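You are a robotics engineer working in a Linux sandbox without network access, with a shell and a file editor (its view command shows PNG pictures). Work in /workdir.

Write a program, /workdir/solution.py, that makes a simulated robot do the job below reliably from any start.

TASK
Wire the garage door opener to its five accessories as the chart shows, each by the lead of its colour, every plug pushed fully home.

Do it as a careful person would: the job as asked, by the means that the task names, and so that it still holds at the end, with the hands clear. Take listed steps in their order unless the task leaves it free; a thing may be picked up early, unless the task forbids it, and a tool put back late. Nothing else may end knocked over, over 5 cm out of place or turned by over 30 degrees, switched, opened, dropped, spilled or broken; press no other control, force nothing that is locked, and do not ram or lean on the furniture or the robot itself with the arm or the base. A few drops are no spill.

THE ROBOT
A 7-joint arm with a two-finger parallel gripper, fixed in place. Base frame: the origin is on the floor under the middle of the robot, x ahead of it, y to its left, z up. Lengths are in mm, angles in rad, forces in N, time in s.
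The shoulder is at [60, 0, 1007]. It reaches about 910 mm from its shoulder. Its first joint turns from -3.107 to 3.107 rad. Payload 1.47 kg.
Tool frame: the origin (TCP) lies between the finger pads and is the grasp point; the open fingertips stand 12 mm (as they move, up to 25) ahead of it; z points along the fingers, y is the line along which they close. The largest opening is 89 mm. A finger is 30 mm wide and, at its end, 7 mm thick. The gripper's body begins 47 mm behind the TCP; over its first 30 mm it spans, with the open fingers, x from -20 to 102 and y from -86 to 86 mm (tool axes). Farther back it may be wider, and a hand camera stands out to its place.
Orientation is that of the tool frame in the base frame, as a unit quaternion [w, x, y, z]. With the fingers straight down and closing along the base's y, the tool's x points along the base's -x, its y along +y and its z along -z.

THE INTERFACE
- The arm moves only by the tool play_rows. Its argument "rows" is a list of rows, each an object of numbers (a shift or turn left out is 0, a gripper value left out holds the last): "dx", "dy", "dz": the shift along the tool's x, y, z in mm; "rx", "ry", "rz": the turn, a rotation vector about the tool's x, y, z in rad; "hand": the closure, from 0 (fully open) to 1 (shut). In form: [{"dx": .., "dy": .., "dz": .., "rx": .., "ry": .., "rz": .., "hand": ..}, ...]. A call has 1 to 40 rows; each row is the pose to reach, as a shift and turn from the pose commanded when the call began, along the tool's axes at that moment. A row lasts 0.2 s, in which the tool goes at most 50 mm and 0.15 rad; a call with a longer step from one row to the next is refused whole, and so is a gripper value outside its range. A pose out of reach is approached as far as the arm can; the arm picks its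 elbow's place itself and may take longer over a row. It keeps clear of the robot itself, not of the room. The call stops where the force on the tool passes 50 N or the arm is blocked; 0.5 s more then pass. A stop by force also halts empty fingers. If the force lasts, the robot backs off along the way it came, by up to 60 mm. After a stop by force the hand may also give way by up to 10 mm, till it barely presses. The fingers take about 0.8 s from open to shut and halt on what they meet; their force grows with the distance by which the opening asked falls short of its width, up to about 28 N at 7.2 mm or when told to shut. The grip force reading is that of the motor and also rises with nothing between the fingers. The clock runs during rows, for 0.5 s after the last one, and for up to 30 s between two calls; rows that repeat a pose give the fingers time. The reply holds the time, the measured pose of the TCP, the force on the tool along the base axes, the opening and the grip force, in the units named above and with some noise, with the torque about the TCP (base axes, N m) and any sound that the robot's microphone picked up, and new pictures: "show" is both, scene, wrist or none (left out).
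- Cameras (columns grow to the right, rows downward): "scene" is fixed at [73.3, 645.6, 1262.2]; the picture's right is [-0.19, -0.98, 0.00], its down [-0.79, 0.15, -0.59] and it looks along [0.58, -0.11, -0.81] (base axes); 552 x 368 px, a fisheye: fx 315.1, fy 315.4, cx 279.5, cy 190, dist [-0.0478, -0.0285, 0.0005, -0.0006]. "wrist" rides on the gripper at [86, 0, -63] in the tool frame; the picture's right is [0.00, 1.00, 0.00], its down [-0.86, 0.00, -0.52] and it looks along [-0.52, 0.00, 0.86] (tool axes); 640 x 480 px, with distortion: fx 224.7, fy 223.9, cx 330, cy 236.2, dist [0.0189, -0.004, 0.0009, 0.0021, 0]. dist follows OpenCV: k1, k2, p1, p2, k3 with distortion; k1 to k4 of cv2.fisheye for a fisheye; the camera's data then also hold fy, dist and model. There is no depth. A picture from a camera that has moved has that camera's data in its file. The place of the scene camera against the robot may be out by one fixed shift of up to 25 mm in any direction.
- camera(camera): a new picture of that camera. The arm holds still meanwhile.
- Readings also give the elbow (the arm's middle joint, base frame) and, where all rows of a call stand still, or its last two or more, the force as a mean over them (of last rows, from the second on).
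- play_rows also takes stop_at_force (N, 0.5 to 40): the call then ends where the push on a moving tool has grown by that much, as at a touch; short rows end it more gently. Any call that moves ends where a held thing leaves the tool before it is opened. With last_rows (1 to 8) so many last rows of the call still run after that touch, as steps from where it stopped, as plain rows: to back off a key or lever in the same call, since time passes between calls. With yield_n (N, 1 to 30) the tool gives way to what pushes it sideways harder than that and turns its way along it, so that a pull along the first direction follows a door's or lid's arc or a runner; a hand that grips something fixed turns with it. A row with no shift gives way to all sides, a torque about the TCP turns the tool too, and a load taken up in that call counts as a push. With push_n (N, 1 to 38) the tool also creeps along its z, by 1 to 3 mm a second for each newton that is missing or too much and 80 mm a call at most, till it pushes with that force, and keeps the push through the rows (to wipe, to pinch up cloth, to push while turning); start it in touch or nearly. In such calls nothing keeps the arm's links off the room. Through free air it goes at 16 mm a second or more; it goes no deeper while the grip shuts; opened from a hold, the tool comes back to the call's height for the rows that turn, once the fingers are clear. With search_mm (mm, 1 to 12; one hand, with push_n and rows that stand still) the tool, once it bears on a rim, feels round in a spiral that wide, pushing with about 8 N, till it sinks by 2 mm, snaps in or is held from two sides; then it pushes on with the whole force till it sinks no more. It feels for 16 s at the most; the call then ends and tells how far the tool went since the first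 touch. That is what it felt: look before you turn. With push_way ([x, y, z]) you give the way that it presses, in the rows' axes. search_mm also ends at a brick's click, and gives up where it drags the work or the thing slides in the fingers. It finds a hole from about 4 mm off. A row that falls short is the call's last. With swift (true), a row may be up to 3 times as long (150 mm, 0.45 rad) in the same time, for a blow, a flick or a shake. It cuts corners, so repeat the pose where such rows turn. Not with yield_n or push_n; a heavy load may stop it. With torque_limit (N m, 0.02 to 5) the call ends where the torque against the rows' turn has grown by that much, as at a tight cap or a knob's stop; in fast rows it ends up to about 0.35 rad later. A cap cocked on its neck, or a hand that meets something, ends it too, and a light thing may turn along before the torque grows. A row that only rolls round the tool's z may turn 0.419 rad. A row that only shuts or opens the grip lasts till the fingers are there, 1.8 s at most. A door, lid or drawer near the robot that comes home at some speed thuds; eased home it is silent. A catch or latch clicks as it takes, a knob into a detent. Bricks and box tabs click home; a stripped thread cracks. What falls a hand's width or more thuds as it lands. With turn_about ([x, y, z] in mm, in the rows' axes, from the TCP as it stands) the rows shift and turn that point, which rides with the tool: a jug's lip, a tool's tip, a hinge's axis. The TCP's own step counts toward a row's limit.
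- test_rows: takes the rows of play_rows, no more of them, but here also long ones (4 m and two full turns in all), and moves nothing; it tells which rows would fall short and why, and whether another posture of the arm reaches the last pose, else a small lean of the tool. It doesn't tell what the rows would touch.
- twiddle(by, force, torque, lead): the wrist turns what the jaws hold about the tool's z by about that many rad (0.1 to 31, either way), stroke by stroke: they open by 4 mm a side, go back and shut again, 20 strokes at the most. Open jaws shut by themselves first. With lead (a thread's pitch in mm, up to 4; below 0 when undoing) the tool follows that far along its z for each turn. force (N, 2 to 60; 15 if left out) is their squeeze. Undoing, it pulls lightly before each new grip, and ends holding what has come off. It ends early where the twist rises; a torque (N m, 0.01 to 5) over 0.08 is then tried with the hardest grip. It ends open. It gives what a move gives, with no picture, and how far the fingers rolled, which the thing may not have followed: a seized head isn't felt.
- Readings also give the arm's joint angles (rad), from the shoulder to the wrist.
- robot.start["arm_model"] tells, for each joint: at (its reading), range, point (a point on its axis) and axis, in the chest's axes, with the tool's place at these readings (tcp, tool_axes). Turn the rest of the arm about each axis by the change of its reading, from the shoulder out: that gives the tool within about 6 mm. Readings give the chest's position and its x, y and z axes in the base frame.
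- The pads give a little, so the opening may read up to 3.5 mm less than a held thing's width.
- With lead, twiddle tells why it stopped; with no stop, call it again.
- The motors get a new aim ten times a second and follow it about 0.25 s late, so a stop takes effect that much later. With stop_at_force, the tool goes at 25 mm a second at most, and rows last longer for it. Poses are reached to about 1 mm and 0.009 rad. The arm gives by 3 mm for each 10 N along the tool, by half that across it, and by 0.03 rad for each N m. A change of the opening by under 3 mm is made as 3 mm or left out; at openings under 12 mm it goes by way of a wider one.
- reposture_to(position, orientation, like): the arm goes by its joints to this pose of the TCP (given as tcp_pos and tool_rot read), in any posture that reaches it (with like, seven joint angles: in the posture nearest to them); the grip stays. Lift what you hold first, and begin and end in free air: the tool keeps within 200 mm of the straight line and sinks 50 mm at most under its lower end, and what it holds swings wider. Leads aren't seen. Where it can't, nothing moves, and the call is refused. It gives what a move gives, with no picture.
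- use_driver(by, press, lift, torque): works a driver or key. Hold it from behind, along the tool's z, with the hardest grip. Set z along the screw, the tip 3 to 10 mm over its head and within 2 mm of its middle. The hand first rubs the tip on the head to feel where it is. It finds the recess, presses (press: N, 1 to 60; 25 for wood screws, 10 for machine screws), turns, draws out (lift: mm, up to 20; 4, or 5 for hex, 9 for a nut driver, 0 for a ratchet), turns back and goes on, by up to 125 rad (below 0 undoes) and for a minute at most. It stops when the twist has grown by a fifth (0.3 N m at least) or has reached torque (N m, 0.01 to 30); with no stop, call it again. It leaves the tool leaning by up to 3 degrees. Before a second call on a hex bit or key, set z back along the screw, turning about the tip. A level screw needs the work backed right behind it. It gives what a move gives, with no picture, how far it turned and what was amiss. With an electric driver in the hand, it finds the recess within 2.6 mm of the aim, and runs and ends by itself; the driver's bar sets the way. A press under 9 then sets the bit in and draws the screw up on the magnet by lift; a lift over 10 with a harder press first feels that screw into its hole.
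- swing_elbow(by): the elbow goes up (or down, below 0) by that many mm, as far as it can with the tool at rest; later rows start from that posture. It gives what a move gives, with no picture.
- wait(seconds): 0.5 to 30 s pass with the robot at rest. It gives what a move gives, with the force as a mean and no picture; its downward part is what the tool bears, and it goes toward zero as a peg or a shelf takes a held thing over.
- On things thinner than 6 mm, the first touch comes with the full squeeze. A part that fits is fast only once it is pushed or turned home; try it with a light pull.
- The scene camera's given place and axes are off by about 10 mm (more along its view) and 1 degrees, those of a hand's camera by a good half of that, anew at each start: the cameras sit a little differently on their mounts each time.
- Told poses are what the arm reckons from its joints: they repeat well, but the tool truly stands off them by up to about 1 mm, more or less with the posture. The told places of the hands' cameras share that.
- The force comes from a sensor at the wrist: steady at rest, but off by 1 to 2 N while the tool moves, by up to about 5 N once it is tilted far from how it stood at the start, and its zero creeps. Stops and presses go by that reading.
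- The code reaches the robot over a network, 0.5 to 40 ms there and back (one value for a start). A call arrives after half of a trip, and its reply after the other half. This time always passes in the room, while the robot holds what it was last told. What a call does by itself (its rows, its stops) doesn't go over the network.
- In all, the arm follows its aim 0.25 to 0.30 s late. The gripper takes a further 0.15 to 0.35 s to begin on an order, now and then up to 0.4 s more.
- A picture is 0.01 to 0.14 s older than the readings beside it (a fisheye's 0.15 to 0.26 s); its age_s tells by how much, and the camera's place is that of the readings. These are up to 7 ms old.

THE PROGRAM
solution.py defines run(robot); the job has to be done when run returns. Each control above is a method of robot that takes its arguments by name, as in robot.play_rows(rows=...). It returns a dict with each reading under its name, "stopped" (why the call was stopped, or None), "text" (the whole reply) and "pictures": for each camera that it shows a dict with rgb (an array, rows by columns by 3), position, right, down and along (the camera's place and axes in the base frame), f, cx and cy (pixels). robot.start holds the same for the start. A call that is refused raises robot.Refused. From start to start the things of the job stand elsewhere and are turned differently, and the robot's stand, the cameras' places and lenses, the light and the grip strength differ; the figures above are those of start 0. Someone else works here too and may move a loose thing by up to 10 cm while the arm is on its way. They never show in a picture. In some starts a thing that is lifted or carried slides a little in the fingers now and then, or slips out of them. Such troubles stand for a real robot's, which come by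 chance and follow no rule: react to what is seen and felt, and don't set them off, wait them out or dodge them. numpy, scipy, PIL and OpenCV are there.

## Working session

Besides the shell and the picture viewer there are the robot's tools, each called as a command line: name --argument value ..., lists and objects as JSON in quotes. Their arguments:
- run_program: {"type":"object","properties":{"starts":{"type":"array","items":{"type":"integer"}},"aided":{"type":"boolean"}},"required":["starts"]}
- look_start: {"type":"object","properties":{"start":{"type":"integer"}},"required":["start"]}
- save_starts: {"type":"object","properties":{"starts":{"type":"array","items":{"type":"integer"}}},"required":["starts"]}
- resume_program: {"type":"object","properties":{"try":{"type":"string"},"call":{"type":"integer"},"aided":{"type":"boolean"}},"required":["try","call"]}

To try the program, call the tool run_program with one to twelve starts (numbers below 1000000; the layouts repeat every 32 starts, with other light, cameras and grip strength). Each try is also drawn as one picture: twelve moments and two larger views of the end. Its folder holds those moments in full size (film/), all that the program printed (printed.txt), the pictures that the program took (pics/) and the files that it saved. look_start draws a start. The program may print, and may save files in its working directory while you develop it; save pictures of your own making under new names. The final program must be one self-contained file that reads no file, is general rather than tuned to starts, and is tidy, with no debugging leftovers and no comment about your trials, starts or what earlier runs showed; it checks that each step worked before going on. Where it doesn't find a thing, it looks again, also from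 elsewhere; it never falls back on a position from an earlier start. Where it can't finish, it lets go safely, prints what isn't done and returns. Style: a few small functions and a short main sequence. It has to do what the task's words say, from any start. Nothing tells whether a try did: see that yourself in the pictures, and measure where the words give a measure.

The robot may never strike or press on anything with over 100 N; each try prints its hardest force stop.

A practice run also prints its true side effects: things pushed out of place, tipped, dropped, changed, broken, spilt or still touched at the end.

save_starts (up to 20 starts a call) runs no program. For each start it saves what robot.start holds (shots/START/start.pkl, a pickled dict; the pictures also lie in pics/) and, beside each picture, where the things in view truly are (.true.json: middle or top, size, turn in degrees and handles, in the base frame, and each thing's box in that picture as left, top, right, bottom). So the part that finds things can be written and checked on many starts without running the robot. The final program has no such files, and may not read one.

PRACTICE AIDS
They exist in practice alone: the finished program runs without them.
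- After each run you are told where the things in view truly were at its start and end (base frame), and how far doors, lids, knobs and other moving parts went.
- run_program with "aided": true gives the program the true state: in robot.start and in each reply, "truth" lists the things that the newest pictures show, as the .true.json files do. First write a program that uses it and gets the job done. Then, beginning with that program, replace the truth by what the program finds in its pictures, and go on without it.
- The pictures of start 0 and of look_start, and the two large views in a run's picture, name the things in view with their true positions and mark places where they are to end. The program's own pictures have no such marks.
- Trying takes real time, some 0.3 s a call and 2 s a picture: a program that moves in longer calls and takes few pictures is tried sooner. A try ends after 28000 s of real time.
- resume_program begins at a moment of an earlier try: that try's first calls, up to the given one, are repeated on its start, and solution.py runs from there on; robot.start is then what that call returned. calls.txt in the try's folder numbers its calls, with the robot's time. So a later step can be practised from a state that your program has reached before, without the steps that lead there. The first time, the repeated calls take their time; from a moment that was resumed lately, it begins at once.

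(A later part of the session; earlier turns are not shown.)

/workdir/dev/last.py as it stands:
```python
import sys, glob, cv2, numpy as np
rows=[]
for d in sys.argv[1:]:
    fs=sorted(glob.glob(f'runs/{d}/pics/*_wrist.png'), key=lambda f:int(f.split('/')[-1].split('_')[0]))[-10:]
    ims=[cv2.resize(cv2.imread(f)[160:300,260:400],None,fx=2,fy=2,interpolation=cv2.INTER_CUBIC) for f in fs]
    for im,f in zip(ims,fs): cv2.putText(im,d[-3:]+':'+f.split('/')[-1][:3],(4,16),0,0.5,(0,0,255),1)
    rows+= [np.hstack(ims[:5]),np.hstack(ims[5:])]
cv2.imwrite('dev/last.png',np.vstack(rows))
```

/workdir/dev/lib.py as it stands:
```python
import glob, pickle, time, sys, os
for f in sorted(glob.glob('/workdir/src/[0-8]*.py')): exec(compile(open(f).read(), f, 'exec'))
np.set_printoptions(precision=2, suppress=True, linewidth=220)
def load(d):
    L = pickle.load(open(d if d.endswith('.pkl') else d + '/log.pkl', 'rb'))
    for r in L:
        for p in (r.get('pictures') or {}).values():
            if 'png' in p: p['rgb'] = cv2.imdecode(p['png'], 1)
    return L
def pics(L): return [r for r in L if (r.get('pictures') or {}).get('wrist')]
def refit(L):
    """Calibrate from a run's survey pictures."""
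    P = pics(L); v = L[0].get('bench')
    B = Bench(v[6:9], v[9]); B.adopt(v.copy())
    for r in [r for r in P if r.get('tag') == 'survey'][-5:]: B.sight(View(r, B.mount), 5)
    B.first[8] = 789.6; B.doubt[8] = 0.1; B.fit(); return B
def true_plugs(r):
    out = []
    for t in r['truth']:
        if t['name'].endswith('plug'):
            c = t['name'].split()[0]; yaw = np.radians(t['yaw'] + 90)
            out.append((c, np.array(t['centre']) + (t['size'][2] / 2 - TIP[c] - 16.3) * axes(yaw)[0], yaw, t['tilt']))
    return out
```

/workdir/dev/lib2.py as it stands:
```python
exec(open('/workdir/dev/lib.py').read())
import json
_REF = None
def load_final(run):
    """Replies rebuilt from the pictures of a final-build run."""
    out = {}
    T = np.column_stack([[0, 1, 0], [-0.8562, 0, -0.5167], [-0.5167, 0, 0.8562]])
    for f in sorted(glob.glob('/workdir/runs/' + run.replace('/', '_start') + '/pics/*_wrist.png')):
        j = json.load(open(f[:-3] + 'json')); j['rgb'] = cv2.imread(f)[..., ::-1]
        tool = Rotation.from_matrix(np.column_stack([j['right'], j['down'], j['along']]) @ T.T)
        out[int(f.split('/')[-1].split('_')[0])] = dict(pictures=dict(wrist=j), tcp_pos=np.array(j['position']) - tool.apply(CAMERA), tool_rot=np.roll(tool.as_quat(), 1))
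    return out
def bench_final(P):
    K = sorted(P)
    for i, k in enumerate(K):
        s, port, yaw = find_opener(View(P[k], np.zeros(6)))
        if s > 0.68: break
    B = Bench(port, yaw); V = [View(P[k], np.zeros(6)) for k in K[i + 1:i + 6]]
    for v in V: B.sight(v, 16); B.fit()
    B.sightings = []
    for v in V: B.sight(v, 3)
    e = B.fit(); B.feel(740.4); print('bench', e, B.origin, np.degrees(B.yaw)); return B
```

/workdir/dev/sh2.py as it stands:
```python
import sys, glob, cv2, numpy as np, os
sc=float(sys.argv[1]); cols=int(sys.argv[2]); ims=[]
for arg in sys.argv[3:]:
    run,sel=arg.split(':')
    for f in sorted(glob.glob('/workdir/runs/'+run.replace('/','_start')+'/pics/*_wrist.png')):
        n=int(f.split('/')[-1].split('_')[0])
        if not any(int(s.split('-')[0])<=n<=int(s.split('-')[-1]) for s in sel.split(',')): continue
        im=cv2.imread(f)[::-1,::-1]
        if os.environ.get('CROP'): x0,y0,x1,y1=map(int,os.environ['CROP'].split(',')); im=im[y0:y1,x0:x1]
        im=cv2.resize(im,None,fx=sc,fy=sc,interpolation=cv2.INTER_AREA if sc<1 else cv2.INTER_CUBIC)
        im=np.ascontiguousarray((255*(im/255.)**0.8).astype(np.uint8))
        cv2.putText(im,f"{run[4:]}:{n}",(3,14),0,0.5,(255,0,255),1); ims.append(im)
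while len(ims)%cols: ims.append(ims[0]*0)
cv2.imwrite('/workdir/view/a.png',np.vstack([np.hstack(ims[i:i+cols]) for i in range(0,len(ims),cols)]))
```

View /workdir/dev/last.png

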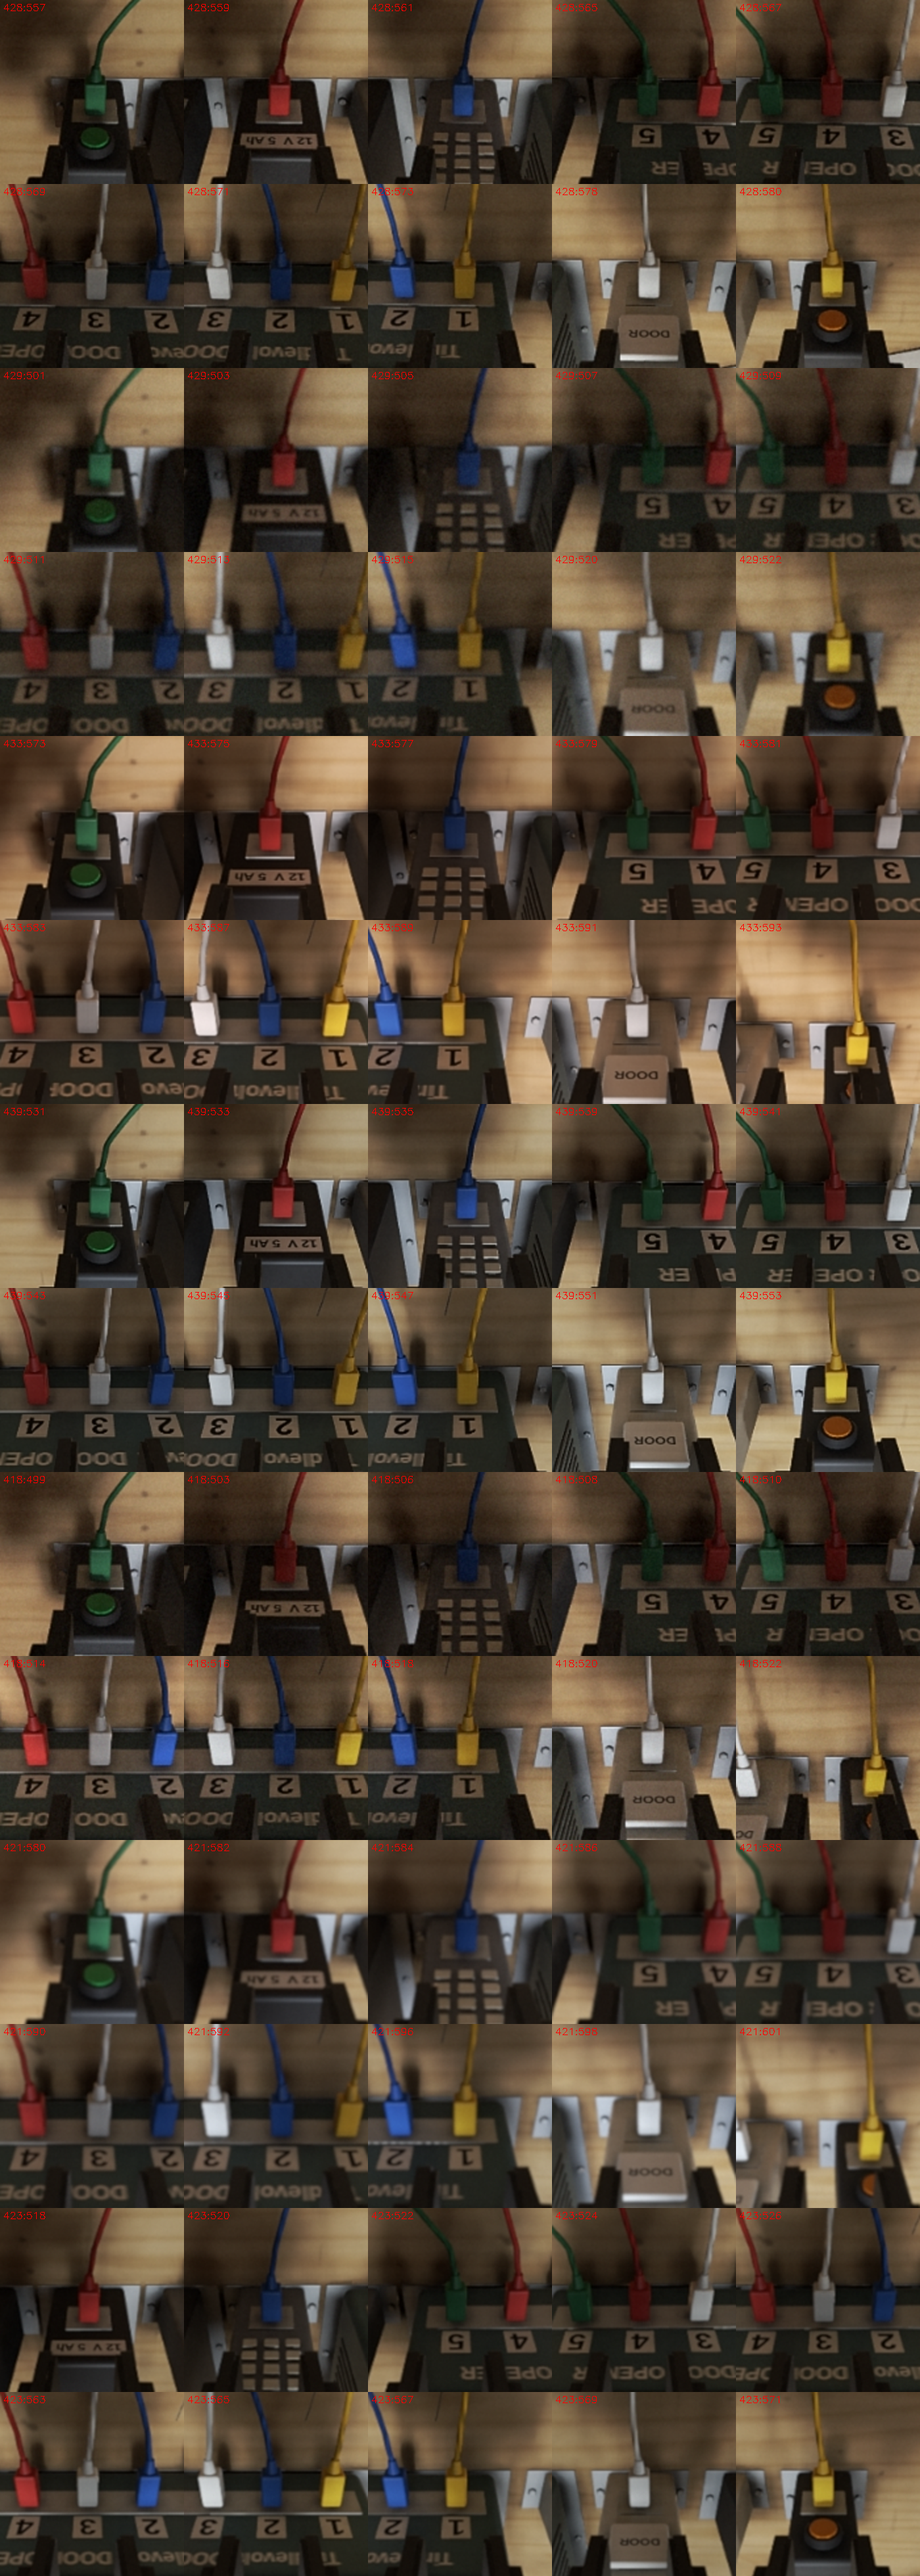

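run_program --starts '[440,441,442,443,444,445,446,447,448,449,450,451]'

```text
start 440: the program ran to its end; ended at 913 s after 485 calls; force stops 0; side effects: none; picture: runs/032_start440/film.png
truly, at the start (base frame, mm): yellow lead middle [-1.0, 585.0, 743.0]; yellow plug middle [99.0, 625.0, 747.0], turned -54.0 degrees; yellow plug middle [68.0, 667.0, 747.0], turned -54.0 degrees; blue lead middle [197.0, 415.0, 743.0]; blue plug middle [222.0, 519.0, 747.0], turned -27.0 degrees; blue plug middle [268.0, 495.0, 747.0], turned -28.0 degrees; white lead middle [103.0, 546.0, 743.0]; white plug middle [203.0, 573.0, 747.0], turned -67.0 degrees; white plug middle [183.0, 621.0, 747.0], turned -67.0 degrees; red lead middle [309.0, 329.0, 743.0]; red plug middle [385.0, 403.0, 747.0], turned -60.0 degrees; red plug middle [411.0, 358.0, 747.0], turned -60.0 degrees; green lead middle [392.0, 158.0, 743.0]; green plug middle [410.0, 264.0, 747.0], turned -24.0 degrees; green plug middle [458.0, 243.0, 747.0], turned -24.0 degrees
truly, at the end (base frame, mm): yellow lead middle [128.0, 617.0, 766.0]; yellow plug middle [270.0, 610.0, 790.0], turned -45.0 degrees; yellow plug middle [121.0, 758.0, 790.0], turned -45.0 degrees; blue lead middle [321.0, 432.0, 761.0]; blue plug middle [301.0, 577.0, 790.0], turned -45.0 degrees; blue plug middle [467.0, 411.0, 790.0], turned -45.0 degrees; white lead middle [198.0, 546.0, 762.0]; white plug middle [333.0, 546.0, 790.0], turned -45.0 degrees; white plug middle [192.0, 687.0, 790.0], turned -45.0 degrees; red lead middle [388.0, 367.0, 761.0]; red plug middle [364.0, 513.0, 790.0], turned -45.0 degrees; green lead middle [444.0, 325.0, 771.0]; green plug middle [397.0, 482.0, 790.0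], turned -45.0 degrees
All ten plugs are home.

start 441: the program ran to its end; ended at 912 s after 470 calls; force stops 0; side effects: none; picture: runs/032_start441/film.png
truly, at the start (base frame, mm): yellow lead middle [-22.0, 655.0, 743.0]; yellow plug middle [86.0, 649.0, 747.0], turned -79.0 degrees; yellow plug middle [76.0, 700.0, 747.0], turned -79.0 degrees; blue lead middle [195.0, 430.0, 743.0]; blue plug middle [291.0, 477.0, 747.0], turned -78.0 degrees; blue plug middle [302.0, 426.0, 747.0], turned -78.0 degrees; white lead middle [126.0, 535.0, 743.0]; white plug middle [232.0, 550.0, 747.0], turned -68.0 degrees; white plug middle [213.0, 598.0, 747.0], turned -68.0 degrees; red lead middle [317.0, 355.0, 743.0]; red plug middle [387.0, 434.0, 747.0], turned -56.0 degrees; red plug middle [416.0, 391.0, 747.0], turned -56.0 degrees; green lead middle [438.0, 238.0, 743.0]; green plug middle [444.0, 345.0, 747.0], turned -17.0 degrees; green plug middle [493.0, 330.0, 747.0], turned -17.0 degrees
truly, at the end (base frame, mm): yellow lead middle [164.0, 582.0, 765.0]; yellow plug middle [305.0, 574.0, 790.0], turned -45.0 degrees; yellow plug middle [157.0, 722.0, 790.0], turned -45.0 degrees; blue lead middle [357.0, 396.0, 762.0]; blue plug middle [337.0, 542.0, 790.0], turned -44.0 degrees; white lead middle [230.0, 514.0, 763.0]; white plug middle [369.0, 510.0, 790.0], turned -45.0 degrees; white plug middle [227.0, 652.0, 790.0], turned -45.0 degrees; red lead middle [424.0, 331.0, 761.0]; red plug middle [399.0, 477.0, 790.0], turned -45.0 degrees; green lead middle [479.0, 290.0, 772.0]
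All ten plugs are home.

start 442: the program ran to its end; ended at 3923 s after 1711 calls; force stops 1, the hardest at 50 N; side effects: none; picture: runs/032_start442/film.png
truly, at the start (base frame, mm): yellow lead middle [47.0, 520.0, 744.0]; yellow plug middle [155.0, 540.0, 748.0], turned -66.0 degrees; yellow plug middle [128.0, 589.0, 747.0], turned -64.0 degrees; blue lead middle [293.0, 268.0, 743.0]; blue plug middle [323.0, 370.0, 747.0], turned -30.0 degrees; blue plug middle [368.0, 344.0, 747.0], turned -31.0 degrees; white lead middle [159.0, 507.0, 743.0]; white plug middle [262.0, 538.0, 747.0], turned -59.0 degrees; white plug middle [235.0, 583.0, 747.0], turned -59.0 degrees; red lead middle [421.0, 250.0, 744.0]; red plug middle [465.0, 345.0, 747.0], turned -38.0 degrees; red plug middle [506.0, 314.0, 747.0], turned -38.0 degrees; green lead middle [444.0, 223.0, 744.0]; green plug middle [542.0, 277.0, 748.0], turned -75.0 degrees; green plug middle [547.0, 225.0, 747.0], turned -72.0 degrees
truly, at the end (base frame, mm): yellow lead middle [199.0, 548.0, 770.0]; yellow plug middle [341.0, 539.0, 790.0], turned -47.0 degrees; yellow plug middle [192.0, 687.0, 790.0], turned -44.0 degrees; blue lead middle [390.0, 361.0, 764.0]; blue plug middle [372.0, 507.0, 790.0], turned -44.0 degrees; blue plug middle [538.0, 341.0, 790.0], turned -46.0 degrees; white lead middle [263.0, 484.0, 760.0]; white plug middle [404.0, 475.0, 790.0], turned -46.0 degrees; white plug middle [263.0, 616.0, 790.0], turned -43.0 degrees; red lead middle [472.0, 289.0, 775.0]; red plug middle [435.0, 442.0, 790.0], turned -44.0 degrees; red plug middle [605.0, 271.0, 790.0], turned -46.0 degrees; green lead middle [516.0, 258.0, 788.0]; green plug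 middle [468.0, 411.0, 790.0], turned -109.0 degrees; green plug middle [671.0, 208.0, 790.0], turned -46.0 degrees
All ten plugs are home.

start 443: the program ran to its end; ended at 1050 s after 566 calls; force stops 0; side effects: none; picture: runs/032_start443/film.png
truly, at the start (base frame, mm): yellow lead middle [333.0, 360.0, 743.0]; yellow plug middle [440.0, 369.0, 747.0], turned -71.0 degrees; yellow plug middle [424.0, 418.0, 747.0], turned -71.0 degrees; blue lead middle [392.0, 251.0, 743.0]; blue plug middle [497.0, 229.0, 747.0], turned -116.0 degrees; blue plug middle [474.0, 182.0, 747.0], turned -116.0 degrees; white lead middle [407.0, 313.0, 746.0]; white plug middle [511.0, 275.0, 747.0], turned -101.0 degrees; white plug middle [520.0, 326.0, 747.0], turned -101.0 degrees; red lead middle [432.0, 44.0, 743.0]; red plug middle [534.0, 18.0, 747.0], turned -118.0 degrees; red plug middle [509.0, -28.0, 747.0], turned -119.0 degrees; green lead middle [290.0, -87.0, 741.0]; green plug middle [396.0, -102.0, 747.0], turned -112.0 degrees; green plug middle [377.0, -150.0, 747.0], turned -112.0 degrees
truly, at the end (base frame, mm): yellow lead middle [476.0, 346.0, 767.0]; yellow plug middle [572.0, 240.0, 790.0], turned -90.0 degrees; yellow plug middle [572.0, 450.0, 790.0], turned -90.0 degrees; blue lead middle [482.0, 78.0, 763.0]; blue plug middle [571.0, 195.0, 790.0], turned -89.0 degrees; blue plug middle [571.0, -40.0, 790.0], turned -91.0 degrees; white lead middle [473.0, 251.0, 764.0]; white plug middle [571.0, 150.0, 790.0], turned -90.0 degrees; white plug middle [571.0, 350.0, 790.0], turned -89.0 degrees; red lead middle [484.0, -15.0, 761.0]; red plug middle [570.0, 105.0, 790.0], turned -90.0 degrees; red plug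 middle [570.0, -137.0, 790.0], turned -91.0 degrees; green lead middle [493.0, -84.0, 771.0]; green plug middle [572.0, 60.0, 790.0], turned -90.0 degrees; green plug middle [572.0, -228.0, 790.0], turned -91.0 degrees; wiring chart middle [855.0, 490.0, 873.0], turned -81.0 degrees
All ten plugs are home.

start 444: the program ran to its end; ended at 1082 s after 558 calls; force stops 0; side effects: none; picture: runs/032_start444/film.png
truly, at the start (base frame, mm): yellow lead middle [404.0, 464.0, 744.0]; yellow plug middle [511.0, 478.0, 747.0], turned -68.0 degrees; yellow plug middle [492.0, 527.0, 747.0], turned -69.0 degrees; blue lead middle [353.0, 147.0, 743.0]; blue plug middle [459.0, 165.0, 747.0], turned -94.0 degrees; blue plug middle [455.0, 114.0, 747.0], turned -94.0 degrees; white lead middle [363.0, 425.0, 743.0]; white plug middle [453.0, 366.0, 747.0], turned -109.0 degrees; white plug middle [470.0, 416.0, 748.0], turned -109.0 degrees; red lead middle [378.0, 22.0, 743.0]; red plug middle [483.0, 33.0, 747.0], turned -99.0 degrees; red plug middle [475.0, -19.0, 747.0], turned -99.0 degrees; green lead middle [416.0, -101.0, 743.0]; green plug middle [524.0, -105.0, 747.0], turned -106.0 degrees; green plug middle [509.0, -155.0, 747.0], turned -106.0 degrees
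truly, at the end (base frame, mm): yellow lead middle [477.0, 396.0, 765.0]; yellow plug middle [572.0, 290.0, 790.0], turned -90.0 degrees; yellow plug middle [572.0, 500.0, 790.0], turned -90.0 degrees; blue lead middle [482.0, 128.0, 761.0]; blue plug middle [571.0, 245.0, 790.0], turned -89.0 degrees; white lead middle [476.0, 301.0, 762.0]; white plug middle [571.0, 200.0, 789.0], turned -91.0 degrees; white plug middle [571.0, 400.0, 790.0], turned -89.0 degrees; red lead middle [484.0, 34.0, 761.0]; red plug middle [570.0, 155.0, 790.0], turned -89.0 degrees; green lead middle [493.0, -34.0, 771.0]; green plug middle [572.0, -178.0, 790.0], turned -91.0 degrees; wiring chart middle [946.0, 610.0, 873.0], turned -90.0 degrees
All ten plugs are home.

start 445: the program ran to its end; ended at 919 s after 508 calls; force stops 0; side effects: none; picture: runs/032_start445/film.png
truly, at the start (base frame, mm): yellow lead middle [304.0, 457.0, 742.0]; yellow plug middle [391.0, 393.0, 747.0], turned -112.0 degrees; yellow plug middle [411.0, 441.0, 747.0], turned -112.0 degrees; blue lead middle [387.0, 117.0, 745.0]; blue plug middle [477.0, 115.0, 747.0], turned -77.0 degrees; blue plug middle [489.0, 64.0, 747.0], turned -77.0 degrees; white lead middle [369.0, 307.0, 743.0]; white plug middle [477.0, 307.0, 747.0], turned -76.0 degrees; white plug middle [464.0, 357.0, 747.0], turned -76.0 degrees; red lead middle [310.0, 44.0, 742.0]; red plug middle [413.0, 67.0, 747.0], turned -92.0 degrees; red plug middle [411.0, 15.0, 747.0], turned -92.0 degrees; green lead middle [416.0, -144.0, 743.0]; green plug middle [516.0, -185.0, 747.0], turned -126.0 degrees; green plug middle [485.0, -227.0, 747.0], turned -126.0 degrees
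truly, at the end (base frame, mm): yellow lead middle [477.0, 346.0, 765.0]; yellow plug middle [572.0, 240.0, 790.0], turned -90.0 degrees; yellow plug middle [572.0, 450.0, 790.0], turned -90.0 degrees; blue lead middle [485.0, 93.0, 765.0]; blue plug middle [571.0, 195.0, 790.0], turned -90.0 degrees; blue plug middle [571.0, -40.0, 790.0], turned -91.0 degrees; white lead middle [476.0, 251.0, 763.0]; white plug middle [571.0, 150.0, 790.0], turned -91.0 degrees; white plug middle [571.0, 350.0, 790.0], turned -89.0 degrees; red lead middle [484.0, -16.0, 761.0]; red plug middle [570.0, 105.0, 790.0], turned -90.0 degrees; red plug middle [570.0, -137.0, 790.0], turned -91.0 degrees; green lead middle [493.0, -83.0, 774.0]; green plug middle [572.0, 60.0, 790.0], turned -90.0 degrees; green plug middle [572.0, -228.0, 790.0], turned -90.0 degrees
All ten plugs are home.

start 446: the program ran to its end; ended at 895 s after 466 calls; force stops 0; side effects: none; picture: runs/032_start446/film.png
truly, at the start (base frame, mm): yellow lead middle [2.0, 490.0, 742.0]; yellow plug middle [87.0, 557.0, 747.0], turned -38.0 degrees; yellow plug middle [46.0, 589.0, 747.0], turned -38.0 degrees; blue lead middle [239.0, 389.0, 743.0]; blue plug middle [332.0, 445.0, 747.0], turned -74.0 degrees; blue plug middle [346.0, 395.0, 747.0], turned -74.0 degrees; white lead middle [160.0, 441.0, 744.0]; white plug middle [217.0, 531.0, 748.0], turned -17.0 degrees; white plug middle [167.0, 548.0, 747.0], turned -19.0 degrees; red lead middle [304.0, 267.0, 743.0]; red plug middle [372.0, 348.0, 747.0], turned -54.0 degrees; red plug middle [402.0, 306.0, 747.0], turned -54.0 degrees; green lead middle [437.0, 231.0, 743.0]; green plug middle [477.0, 332.0,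 747.0], turned -35.0 degrees; green plug middle [519.0, 301.0, 747.0], turned -36.0 degrees
truly, at the end (base frame, mm): yellow lead middle [163.0, 582.0, 766.0]; yellow plug middle [305.0, 574.0, 790.0], turned -45.0 degrees; yellow plug middle [157.0, 722.0, 790.0], turned -45.0 degrees; blue lead middle [356.0, 396.0, 762.0]; blue plug middle [337.0, 542.0, 790.0], turned -44.0 degrees; blue plug middle [503.0, 376.0, 790.0], turned -45.0 degrees; white lead middle [230.0, 514.0, 763.0]; white plug middle [368.0, 510.0, 790.0], turned -45.0 degrees; white plug middle [227.0, 652.0, 790.0], turned -44.0 degrees; red lead middle [424.0, 331.0, 761.0]; red plug middle [399.0, 477.0, 790.0], turned -45.0 degrees; red plug middle [570.0, 306.0, 790.0], turned -46.0 degrees; green lead middle [479.0, 290.0, 772.0]; green plug middle [432.0, 447.0, 790.0], turned -45.0 degrees; green plug middle [636.0, 244.0, 790.0], turned -45.0 degrees
All ten plugs are home.

start 447: the program ran to its end; ended at 1053 s after 535 calls; force stops 0; side effects: none; picture: runs/032_start447/film.png
truly, at the start (base frame, mm): yellow lead middle [32.0, 500.0, 744.0]; yellow plug middle [73.0, 600.0, 747.0], turned -9.0 degrees; yellow plug middle [22.0, 608.0, 747.0], turned -9.0 degrees; blue lead middle [207.0, 371.0, 743.0]; blue plug middle [279.0, 448.0, 747.0], turned -54.0 degrees; blue plug middle [310.0, 407.0, 747.0], turned -55.0 degrees; white lead middle [108.0, 481.0, 743.0]; white plug middle [199.0, 539.0, 747.0], turned -44.0 degrees; white plug middle [161.0, 574.0, 747.0], turned -43.0 degrees; red lead middle [282.0, 297.0, 744.0]; red plug middle [378.0, 339.0, 747.0], turned -80.0 degrees; red plug middle [387.0, 288.0, 747.0], turned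 -80.0 degrees; green lead middle [453.0, 137.0, 743.0]; green plug middle [531.0, 211.0, 747.0], turned -61.0 degrees; green plug middle [556.0, 165.0, 747.0], turned -61.0 degrees
truly, at the end (base frame, mm): yellow lead middle [128.0, 546.0, 764.0]; yellow plug middle [270.0, 539.0, 790.0], turned -45.0 degrees; yellow plug middle [122.0, 687.0, 790.0], turned -45.0 degrees; blue lead middle [321.0, 361.0, 762.0]; blue plug middle [302.0, 506.0, 790.0], turned -44.0 degrees; blue plug middle [468.0, 340.0, 790.0], turned -46.0 degrees; white lead middle [195.0, 479.0, 763.0]; white plug middle [333.0, 475.0, 790.0], turned -46.0 degrees; white plug middle [192.0, 616.0, 790.0], turned -44.0 degrees; red lead middle [389.0, 296.0, 761.0]; red plug middle [364.0, 442.0, 790.0], turned -45.0 degrees; red plug middle [535.0, 271.0, 790.0], turned -46.0 degrees; green lead middle [444.0, 254.0, 771.0]; green plug middle [397.0, 411.0, 790.0], turned -45.0 degrees; green plug middle [601.0, 208.0, 790.0], turned -46.0 degrees; wiring chart middle [273.0, 923.0, 873.0], turned -53.0 degrees
All ten plugs are home.

start 448: the program ran to its end; ended at 1225 s after 627 calls; force stops 0; side effects: none; picture: runs/032_start448/film.png
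truly, at the start (base frame, mm): yellow lead middle [393.0, 542.0, 743.0]; yellow plug middle [500.0, 525.0, 747.0], turned -85.0 degrees; yellow plug middle [495.0, 577.0, 747.0], turned -85.0 degrees; blue lead middle [404.0, 201.0, 743.0]; blue plug middle [510.0, 215.0, 747.0], turned -96.0 degrees; blue plug middle [504.0, 163.0, 747.0], turned -97.0 degrees; white lead middle [368.0, 284.0, 744.0]; white plug middle [466.0, 327.0, 747.0], turned -51.0 degrees; white plug middle [434.0, 368.0, 747.0], turned -51.0 degrees; red lead middle [361.0, 22.0, 744.0]; red plug middle [427.0, 101.0, 747.0], turned -55.0 degrees; red plug middle [465.0, 60.0, 747.0], turned -56.0 degrees; green lead middle [323.0, -5.0, 743.0]; green plug middle [436.0, -21.0, 748.0], turned -109.0 degrees; green plug middle [404.0, -67.0, 747.0], turned -112.0 degrees
truly, at the end (base frame, mm): yellow lead middle [477.0, 446.0, 765.0]; yellow plug middle [572.0, 340.0, 790.0], turned -90.0 degrees; yellow plug middle [572.0, 550.0, 790.0], turned -90.0 degrees; blue lead middle [482.0, 178.0, 762.0]; blue plug middle [571.0, 295.0, 790.0], turned -89.0 degrees; blue plug middle [571.0, 60.0, 790.0], turned -90.0 degrees; white lead middle [476.0, 350.0, 762.0]; white plug middle [571.0, 250.0, 790.0], turned -90.0 degrees; white plug middle [571.0, 450.0, 790.0], turned -89.0 degrees; red lead middle [484.0, 85.0, 761.0]; red plug middle [570.0, 205.0, 790.0], turned -90.0 degrees; red plug middle [570.0, -37.0, 790.0], turned -91.0 degrees; green lead middle [494.0, 16.0, 771.0]; green plug middle [572.0, 160.0, 790.0], turned -90.0 degrees; green plug middle [572.0, -128.0, 790.0], turned -91.0 degrees; wiring chart middle [889.0, 623.0, 873.0], turned -85.0 degrees
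All ten plugs are home.

start 449: the program ran to its end; ended at 1246 s after 624 calls; force stops 0; side effects: none; picture: runs/032_start449/film.png
truly, at the start (base frame, mm): yellow lead middle [-1.0, 563.0, 743.0]; yellow plug middle [97.0, 605.0, 747.0], turned -53.0 degrees; yellow plug middle [66.0, 647.0, 747.0], turned -53.0 degrees; blue lead middle [226.0, 324.0, 743.0]; blue plug middle [296.0, 406.0, 748.0], turned -54.0 degrees; blue plug middle [326.0, 363.0, 747.0], turned -55.0 degrees; white lead middle [200.0, 360.0, 744.0]; white plug middle [258.0, 452.0, 747.0], turned -17.0 degrees; white plug middle [208.0, 467.0, 747.0], turned -17.0 degrees; red lead middle [386.0, 185.0, 744.0]; red plug middle [395.0, 290.0, 747.0], turned -18.0 degrees; red plug middle [445.0, 274.0, 747.0], turned -18.0 degrees; green lead middle [434.0, 146.0, 744.0]; green plug middle [498.0, 234.0, 748.0], turned -48.0 degrees; green plug middle [529.0, 193.0, 747.0], turned -50.0 degrees
truly, at the end (base frame, mm): yellow lead middle [128.0, 547.0, 765.0]; yellow plug middle [270.0, 539.0, 790.0], turned -45.0 degrees; yellow plug middle [121.0, 687.0, 790.0], turned -45.0 degrees; blue lead middle [321.0, 361.0, 762.0]; blue plug middle [301.0, 507.0, 790.0], turned -45.0 degrees; blue plug middle [468.0, 341.0, 790.0], turned -45.0 degrees; white lead middle [195.0, 479.0, 762.0]; white plug middle [333.0, 475.0, 790.0], turned -45.0 degrees; white plug middle [192.0, 616.0, 790.0], turned -44.0 degrees; red lead middle [389.0, 296.0, 761.0]; red plug middle [364.0, 442.0, 790.0], turned -45.0 degrees; red plug middle [535.0, 271.0, 790.0], turned -45.0 degrees; green lead middle [444.0, 255.0, 771.0]; green plug middle [397.0, 412.0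, 790.0], turned -45.0 degrees; green plug middle [601.0, 208.0, 790.0], turned -45.0 degrees; wiring chart middle [340.0, 992.0, 873.0], turned -39.0 degrees
All ten plugs are home.

start 450: the program ran to its end; ended at 909 s after 465 calls; force stops 0; side effects: none; picture: runs/032_start450/film.png
truly, at the start (base frame, mm): yellow lead middle [-63.0, 597.0, 743.0]; blue lead middle [259.0, 398.0, 743.0]; blue plug middle [253.0, 506.0, 747.0], turned -11.0 degrees; blue plug middle [304.0, 496.0, 747.0], turned -10.0 degrees; white lead middle [56.0, 528.0, 743.0]; white plug middle [152.0, 570.0, 747.0], turned -54.0 degrees; white plug middle [125.0, 612.0, 747.0], turned -48.0 degrees; red lead middle [313.0, 368.0, 745.0]; red plug middle [385.0, 444.0, 748.0], turned -56.0 degrees; red plug middle [415.0, 401.0, 747.0], turned -57.0 degrees; green lead middle [486.0, 150.0, 743.0]; green plug middle [503.0, 256.0, 747.0], turned -23.0 degrees; green plug middle [551.0, 236.0, 747.0], turned -23.0 degrees
truly, at the end (base frame, mm): yellow lead middle [129.0, 616.0, 765.0]; yellow plug middle [270.0, 609.0, 789.0], turned -45.0 degrees; yellow plug middle [121.0, 758.0, 790.0], turned -44.0 degrees; blue lead middle [321.0, 431.0, 761.0]; blue plug middle [301.0, 577.0, 790.0], turned -44.0 degrees; white lead middle [194.0, 551.0, 762.0]; white plug middle [333.0, 546.0, 790.0], turned -45.0 degrees; white plug middle [192.0, 687.0, 790.0], turned -45.0 degrees; red lead middle [389.0, 367.0, 761.0]; red plug middle [364.0, 512.0, 790.0], turned -45.0 degrees; green lead middle [443.0, 325.0, 771.0]; green plug middle [397.0, 482.0, 790.0], turned -45.0 degrees; wiring chart middle [418.0, 985.0, 873.0], turned -30.0 degrees
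All ten plugs are home.

start 451: the program ran to its end; ended at 856 s after 467 calls; force stops 0; side effects: none; picture: runs/032_start451/film.png
truly, at the start (base frame, mm): yellow lead middle [483.0, 534.0, 743.0]; yellow plug middle [556.0, 455.0, 747.0], turned -123.0 degrees; yellow plug middle [584.0, 498.0, 747.0], turned -123.0 degrees; blue lead middle [480.0, 158.0, 745.0]; blue plug middle [562.0, 228.0, 747.0], turned -62.0 degrees; blue plug middle [585.0, 181.0, 747.0], turned -63.0 degrees; white lead middle [457.0, 289.0, 743.0]; white plug middle [563.0, 302.0, 747.0], turned -69.0 degrees; white plug middle [545.0, 350.0, 747.0], turned -69.0 degrees; red lead middle [471.0, 90.0, 743.0]; red plug middle [569.0, 51.0, 747.0], turned -126.0 degrees; red plug middle [538.0, 9.0, 747.0], turned -126.0 degrees; green lead middle [453.0, -150.0, 743.0]; green plug middle [558.0, -130.0, 747.0], turned -93.0 degrees; green plug middle [556.0, -182.0, 747.0], turned -93.0 degrees
truly, at the end (base frame, mm): yellow lead middle [527.0, 396.0, 765.0]; yellow plug middle [622.0, 290.0, 790.0], turned -90.0 degrees; yellow plug middle [622.0, 500.0, 790.0], turned -90.0 degrees; blue lead middle [532.0, 128.0, 762.0]; blue plug middle [621.0, 245.0, 790.0], turned -89.0 degrees; blue plug middle [621.0, 10.0, 790.0], turned -90.0 degrees; white lead middle [527.0, 300.0, 763.0]; white plug middle [622.0, 200.0, 790.0], turned -90.0 degrees; white plug middle [621.0, 400.0, 790.0], turned -89.0 degrees; red lead middle [534.0, 34.0, 761.0]; red plug middle [620.0, 155.0, 790.0], turned -90.0 degrees; red plug middle [620.0, -87.0, 790.0], turned -90.0 degrees; green lead middle [544.0, -34.0, 772.0]; green plug middle [622.0, 110.0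, 790.0], turned -90.0 degrees; green plug middle [622.0, -178.0, 790.0], turned -90.0 degrees; wiring chart middle [952.0, 530.0, 873.0], turned -76.0 degrees
All ten plugs are home.
```

```bash
cd /workdir; md5sum solution.py; python3 dev/last.py 032_start442; ls runs/032_start442/pics/*_wrist.png | wc -l; python3 dev/sh2.py 0.42 6 032/442:19-330
```

```text
cc8523b3837d7311ffa7c4600750c36c  solution.py
272
```

View /workdir/dev/last.png

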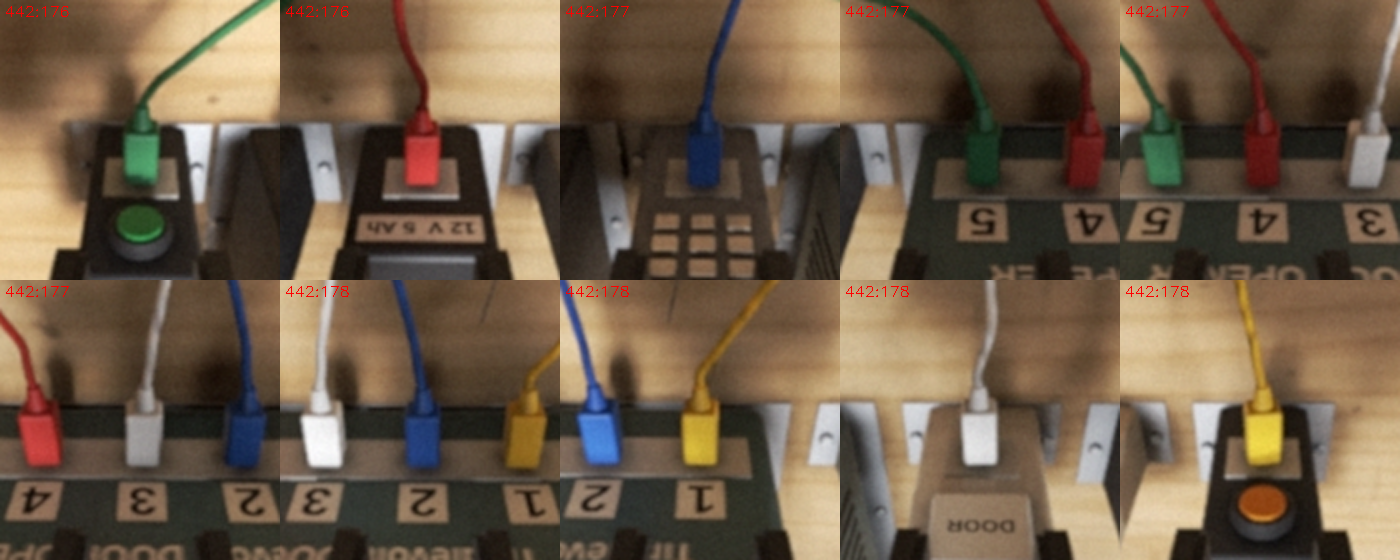

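View /workdir/view/a.png

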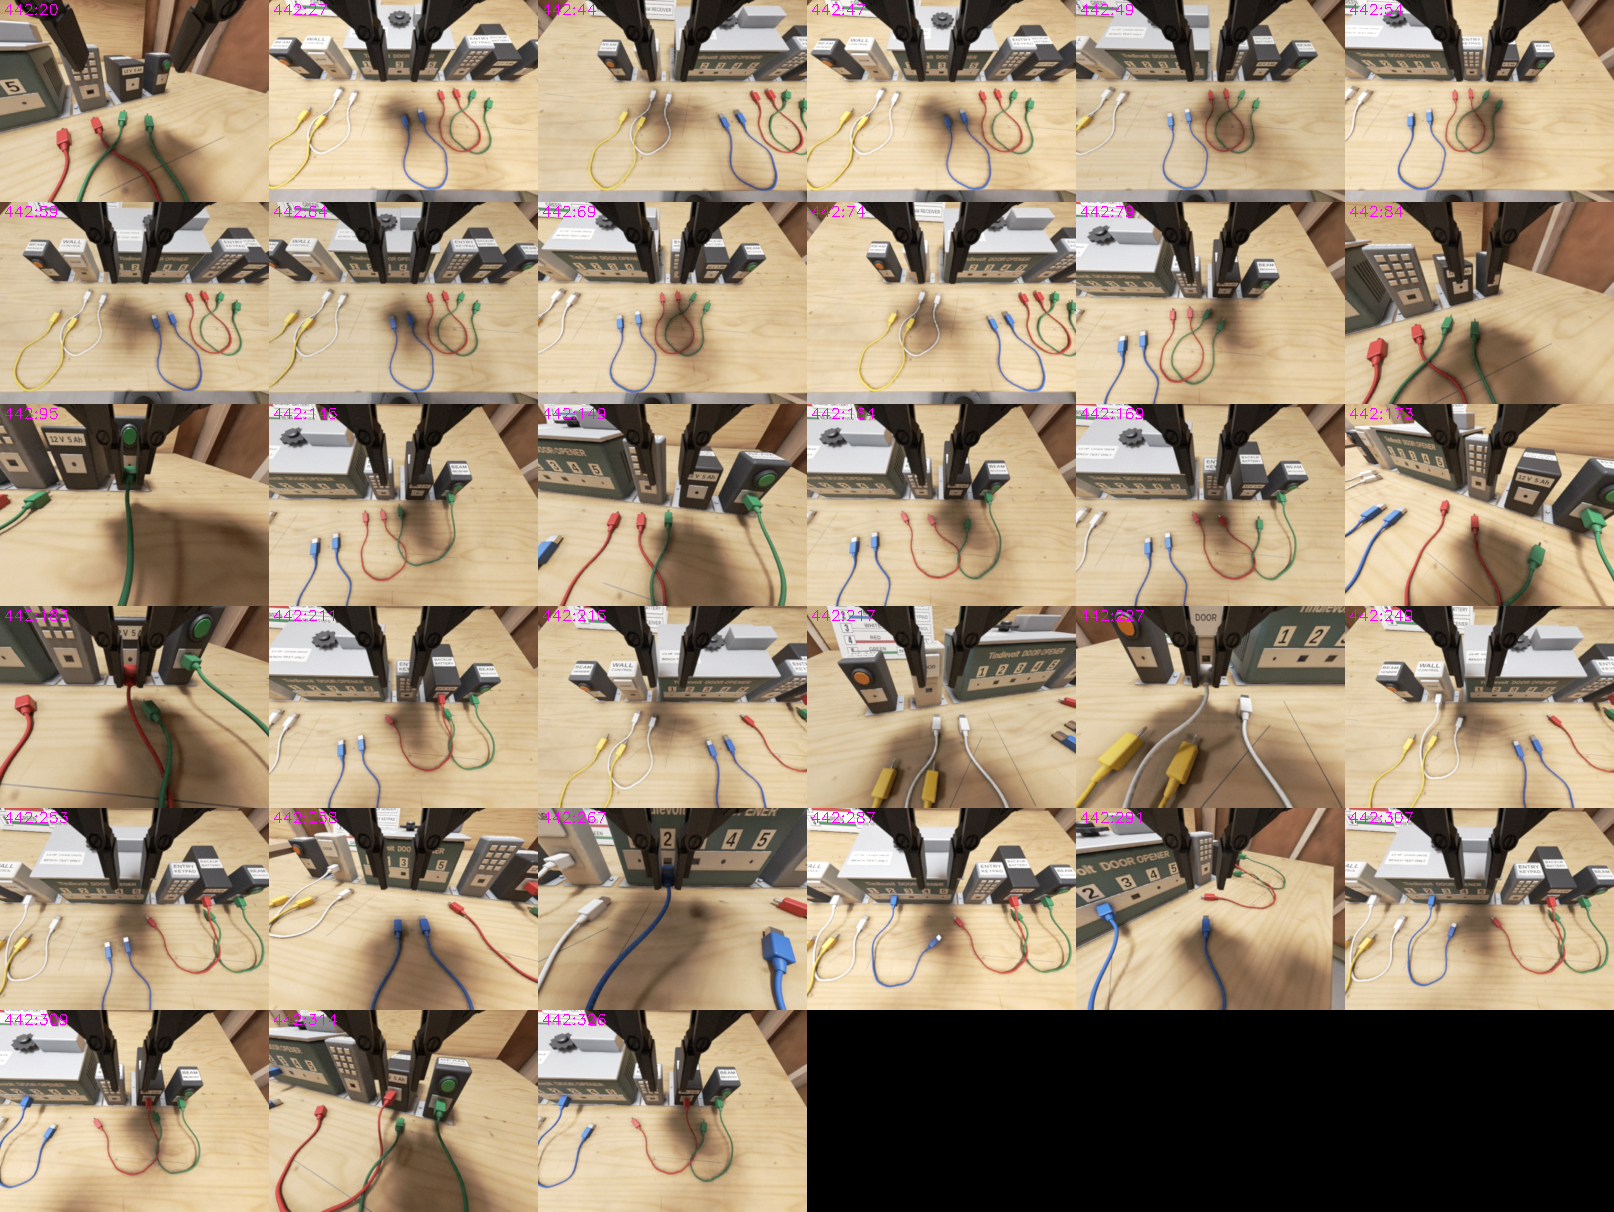

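```bash
cd /workdir && md5sum solution.py dev/final_v3.py && wc -l solution.py && cat dev/last.py && ls runs | tail -30 && python3 dev/last.py 032_start440 032_start441 032_start444 032_start450
```

```text
cc8523b3837d7311ffa7c4600750c36c  solution.py
cc8523b3837d7311ffa7c4600750c36c  dev/final_v3.py
1143 solution.py
import sys, glob, cv2, numpy as np
rows=[]
for d in sys.argv[1:]:
    fs=sorted(glob.glob(f'runs/{d}/pics/*_wrist.png'), key=lambda f:int(f.split('/')[-1].split('_')[0]))[-10:]
    ims=[cv2.resize(cv2.imread(f)[160:300,260:400],None,fx=2,fy=2,interpolation=cv2.INTER_CUBIC) for f in fs]
    for im,f in zip(ims,fs): cv2.putText(im,d[-3:]+':'+f.split('/')[-1][:3],(4,16),0,0.5,(0,0,255),1)
    rows+= [np.hstack(ims[:5]),np.hstack(ims[5:])]
cv2.imwrite('dev/last.png',np.vstack(rows))
027_start335
027_start367
027_start416
028_start416
029_start416
030_start416
031_start428
031_start429
031_start430
031_start431
031_start432
031_start433
031_start434
031_start435
031_start436
031_start437
031_start438
031_start439
032_start440
032_start441
032_start442
032_start443
032_start444
032_start445
032_start446
032_start447
032_start448
032_start449
032_start450
032_start451
```

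```bash
cd /workdir && cat dev/t10.py; echo ------; cat dev/cross_cache.py; echo ------; cat dev/cross_eval.py; wc -l src/*
```

```text
exec(open('/workdir/dev/lib2.py').read())
P=load_final('026/416'); B=bench_final(P)
view=View(P[135],B.mount); sight=view,paint(view,B); colours=('red','green')
place=np.mean([SOCKETS[n][0] for c in colours for n in CHART[c]])
seen=[find_plugs(*sight,c,B,B.point(150,place,0),260) for c in colours]
for ps in seen: print([(B.locate(p.centre)[:2].round(),round(np.degrees(p.yaw)),round(p.score,2)) for p in ps])
leads=[sorted([p for p in ps[:2] if p.score>0.5],key=lambda p:side*p.centre@B.left) for ps,side in zip(seen,(1,-1))]
lines=[centre_line(*sight,l[0]) for l in leads]
print([len(l) for l in lines], covered(view,*lines),covered(view,*lines[::-1]))
im=cv2.resize(view.rgb[...,::-1].astype(np.uint8),None,fx=4,fy=4,interpolation=cv2.INTER_CUBIC)
for l,c in zip(lines,((255,0,255),(255,255,0))):
    for p in view.project(l[::3]): cv2.circle(im,tuple(((p+.5)*4).astype(int).tolist()),1,c,-1)
im=im[::-1,::-1][880:,880:1920]; cv2.imwrite('/workdir/view/a.png',im)
------
exec(open('/workdir/dev/lib2.py').read())
from multiprocessing import Pool
def job(d):
    name=os.path.basename(d); out=f'/workdir/dev/cc/{name}.pkl'
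    if os.path.exists(out): return
    try:
        if os.path.exists(d+'/log.pkl'):
            L=load(d); v=L[0]['bench']; B=Bench(v[6:9],v[9]); v=v.copy(); v[8]=790.4; B.adopt(v)
            P=[r for r in pics(L) if 'call' in r and 'tcp_pos' in r]
        else:
            F=load_final(name.replace('_start','/')); B=bench_final(F); P=[F[k] for k in sorted(F)]
        res={}
        for colours in zip(LANES,list(LANES)[1:]):
            place=np.mean([SOCKETS[n][0] for c in colours for n in CHART[c]])
            r=next((r for r in P if abs(B.locate(np.array(r['tcp_pos']))[2]-220)<4 and abs(B.locate(np.array(r['tcp_pos']))[1]-place)<12 and abs(B.locate(np.array(r['tcp_pos']))[0]-120)<25),None)
            if r is not None:
                w={k:x for k,x in r['pictures']['wrist'].items() if k!='png'}
                res[colours]=dict(pictures=dict(wrist=w),tcp_pos=r['tcp_pos'],tool_rot=r['tool_rot'])
        pickle.dump((B.values,res),open(out,'wb'))
    except Exception as e: print(name,'err',repr(e)[:80])
os.makedirs('/workdir/dev/cc',exist_ok=True)
with Pool(4) as p: p.map(job,sorted(glob.glob('/workdir/runs/01[5689]_*')+glob.glob('/workdir/runs/02[0356]_*')),1)
------
exec(open('/workdir/dev/lib.py').read())
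if len(sys.argv)>1: exec(open(sys.argv[1]).read())
from multiprocessing import Pool
def job(f):
    v,res=pickle.load(open(f,'rb')); B=Bench(v[6:9],v[9]); B.adopt(v); out=[]
    for colours in zip(LANES,list(LANES)[1:]):
        if colours not in res: out.append('?'); continue
        place=np.mean([SOCKETS[n][0] for c in colours for n in CHART[c]])
        view=View(res[colours],B.mount); sight=view,paint(view,B)
        seen=[find_plugs(*sight,c,B,B.point(150,place,0),260)[:2] for c in colours]
        leads=[sorted([p for p in ps if p.score>0.5],key=lambda p:side*p.centre@B.left) for ps,side in zip(seen,(1,-1))]
        low=min([p.score for ps in seen for p in ps]+[0]*any(len(ps)<2 for ps in seen))
        if min(map(len,leads))<2: out.append(f'FEW{[len(l) for l in leads]}({low:.2f})'); continue
        lines=[centre_line(*sight,l[0]) for l in leads]
        a,b=covered(view,*lines),covered(view,*lines[::-1])
        out.append(('-' if a==np.inf else str(a))+'/'+('-' if b==np.inf else str(b))+(f'({low:.2f})' if low<0.7 else ''))
    return out
F=sorted(glob.glob('/workdir/dev/cc/*.pkl'),key=lambda d:int(d.split('start')[1][:-4])%32)
with Pool(2) as p: R=p.map(job,F,1)
for f,o in zip(F,R):
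    n=int(f.split('start')[1][:-4]); print(f'{n%32:2d} {n:3d}',' '.join(f'{x:19s}' for x in o).rstrip())
   76 src/10_head.py
  151 src/20_arm.py
   49 src/30_view.py
   91 src/40_row.py
   31 src/45_survey.py
  146 src/50_plugs.py
  185 src/60_grasp.py
  162 src/70_insert.py
  306 src/80_main.py
 1197 total
```

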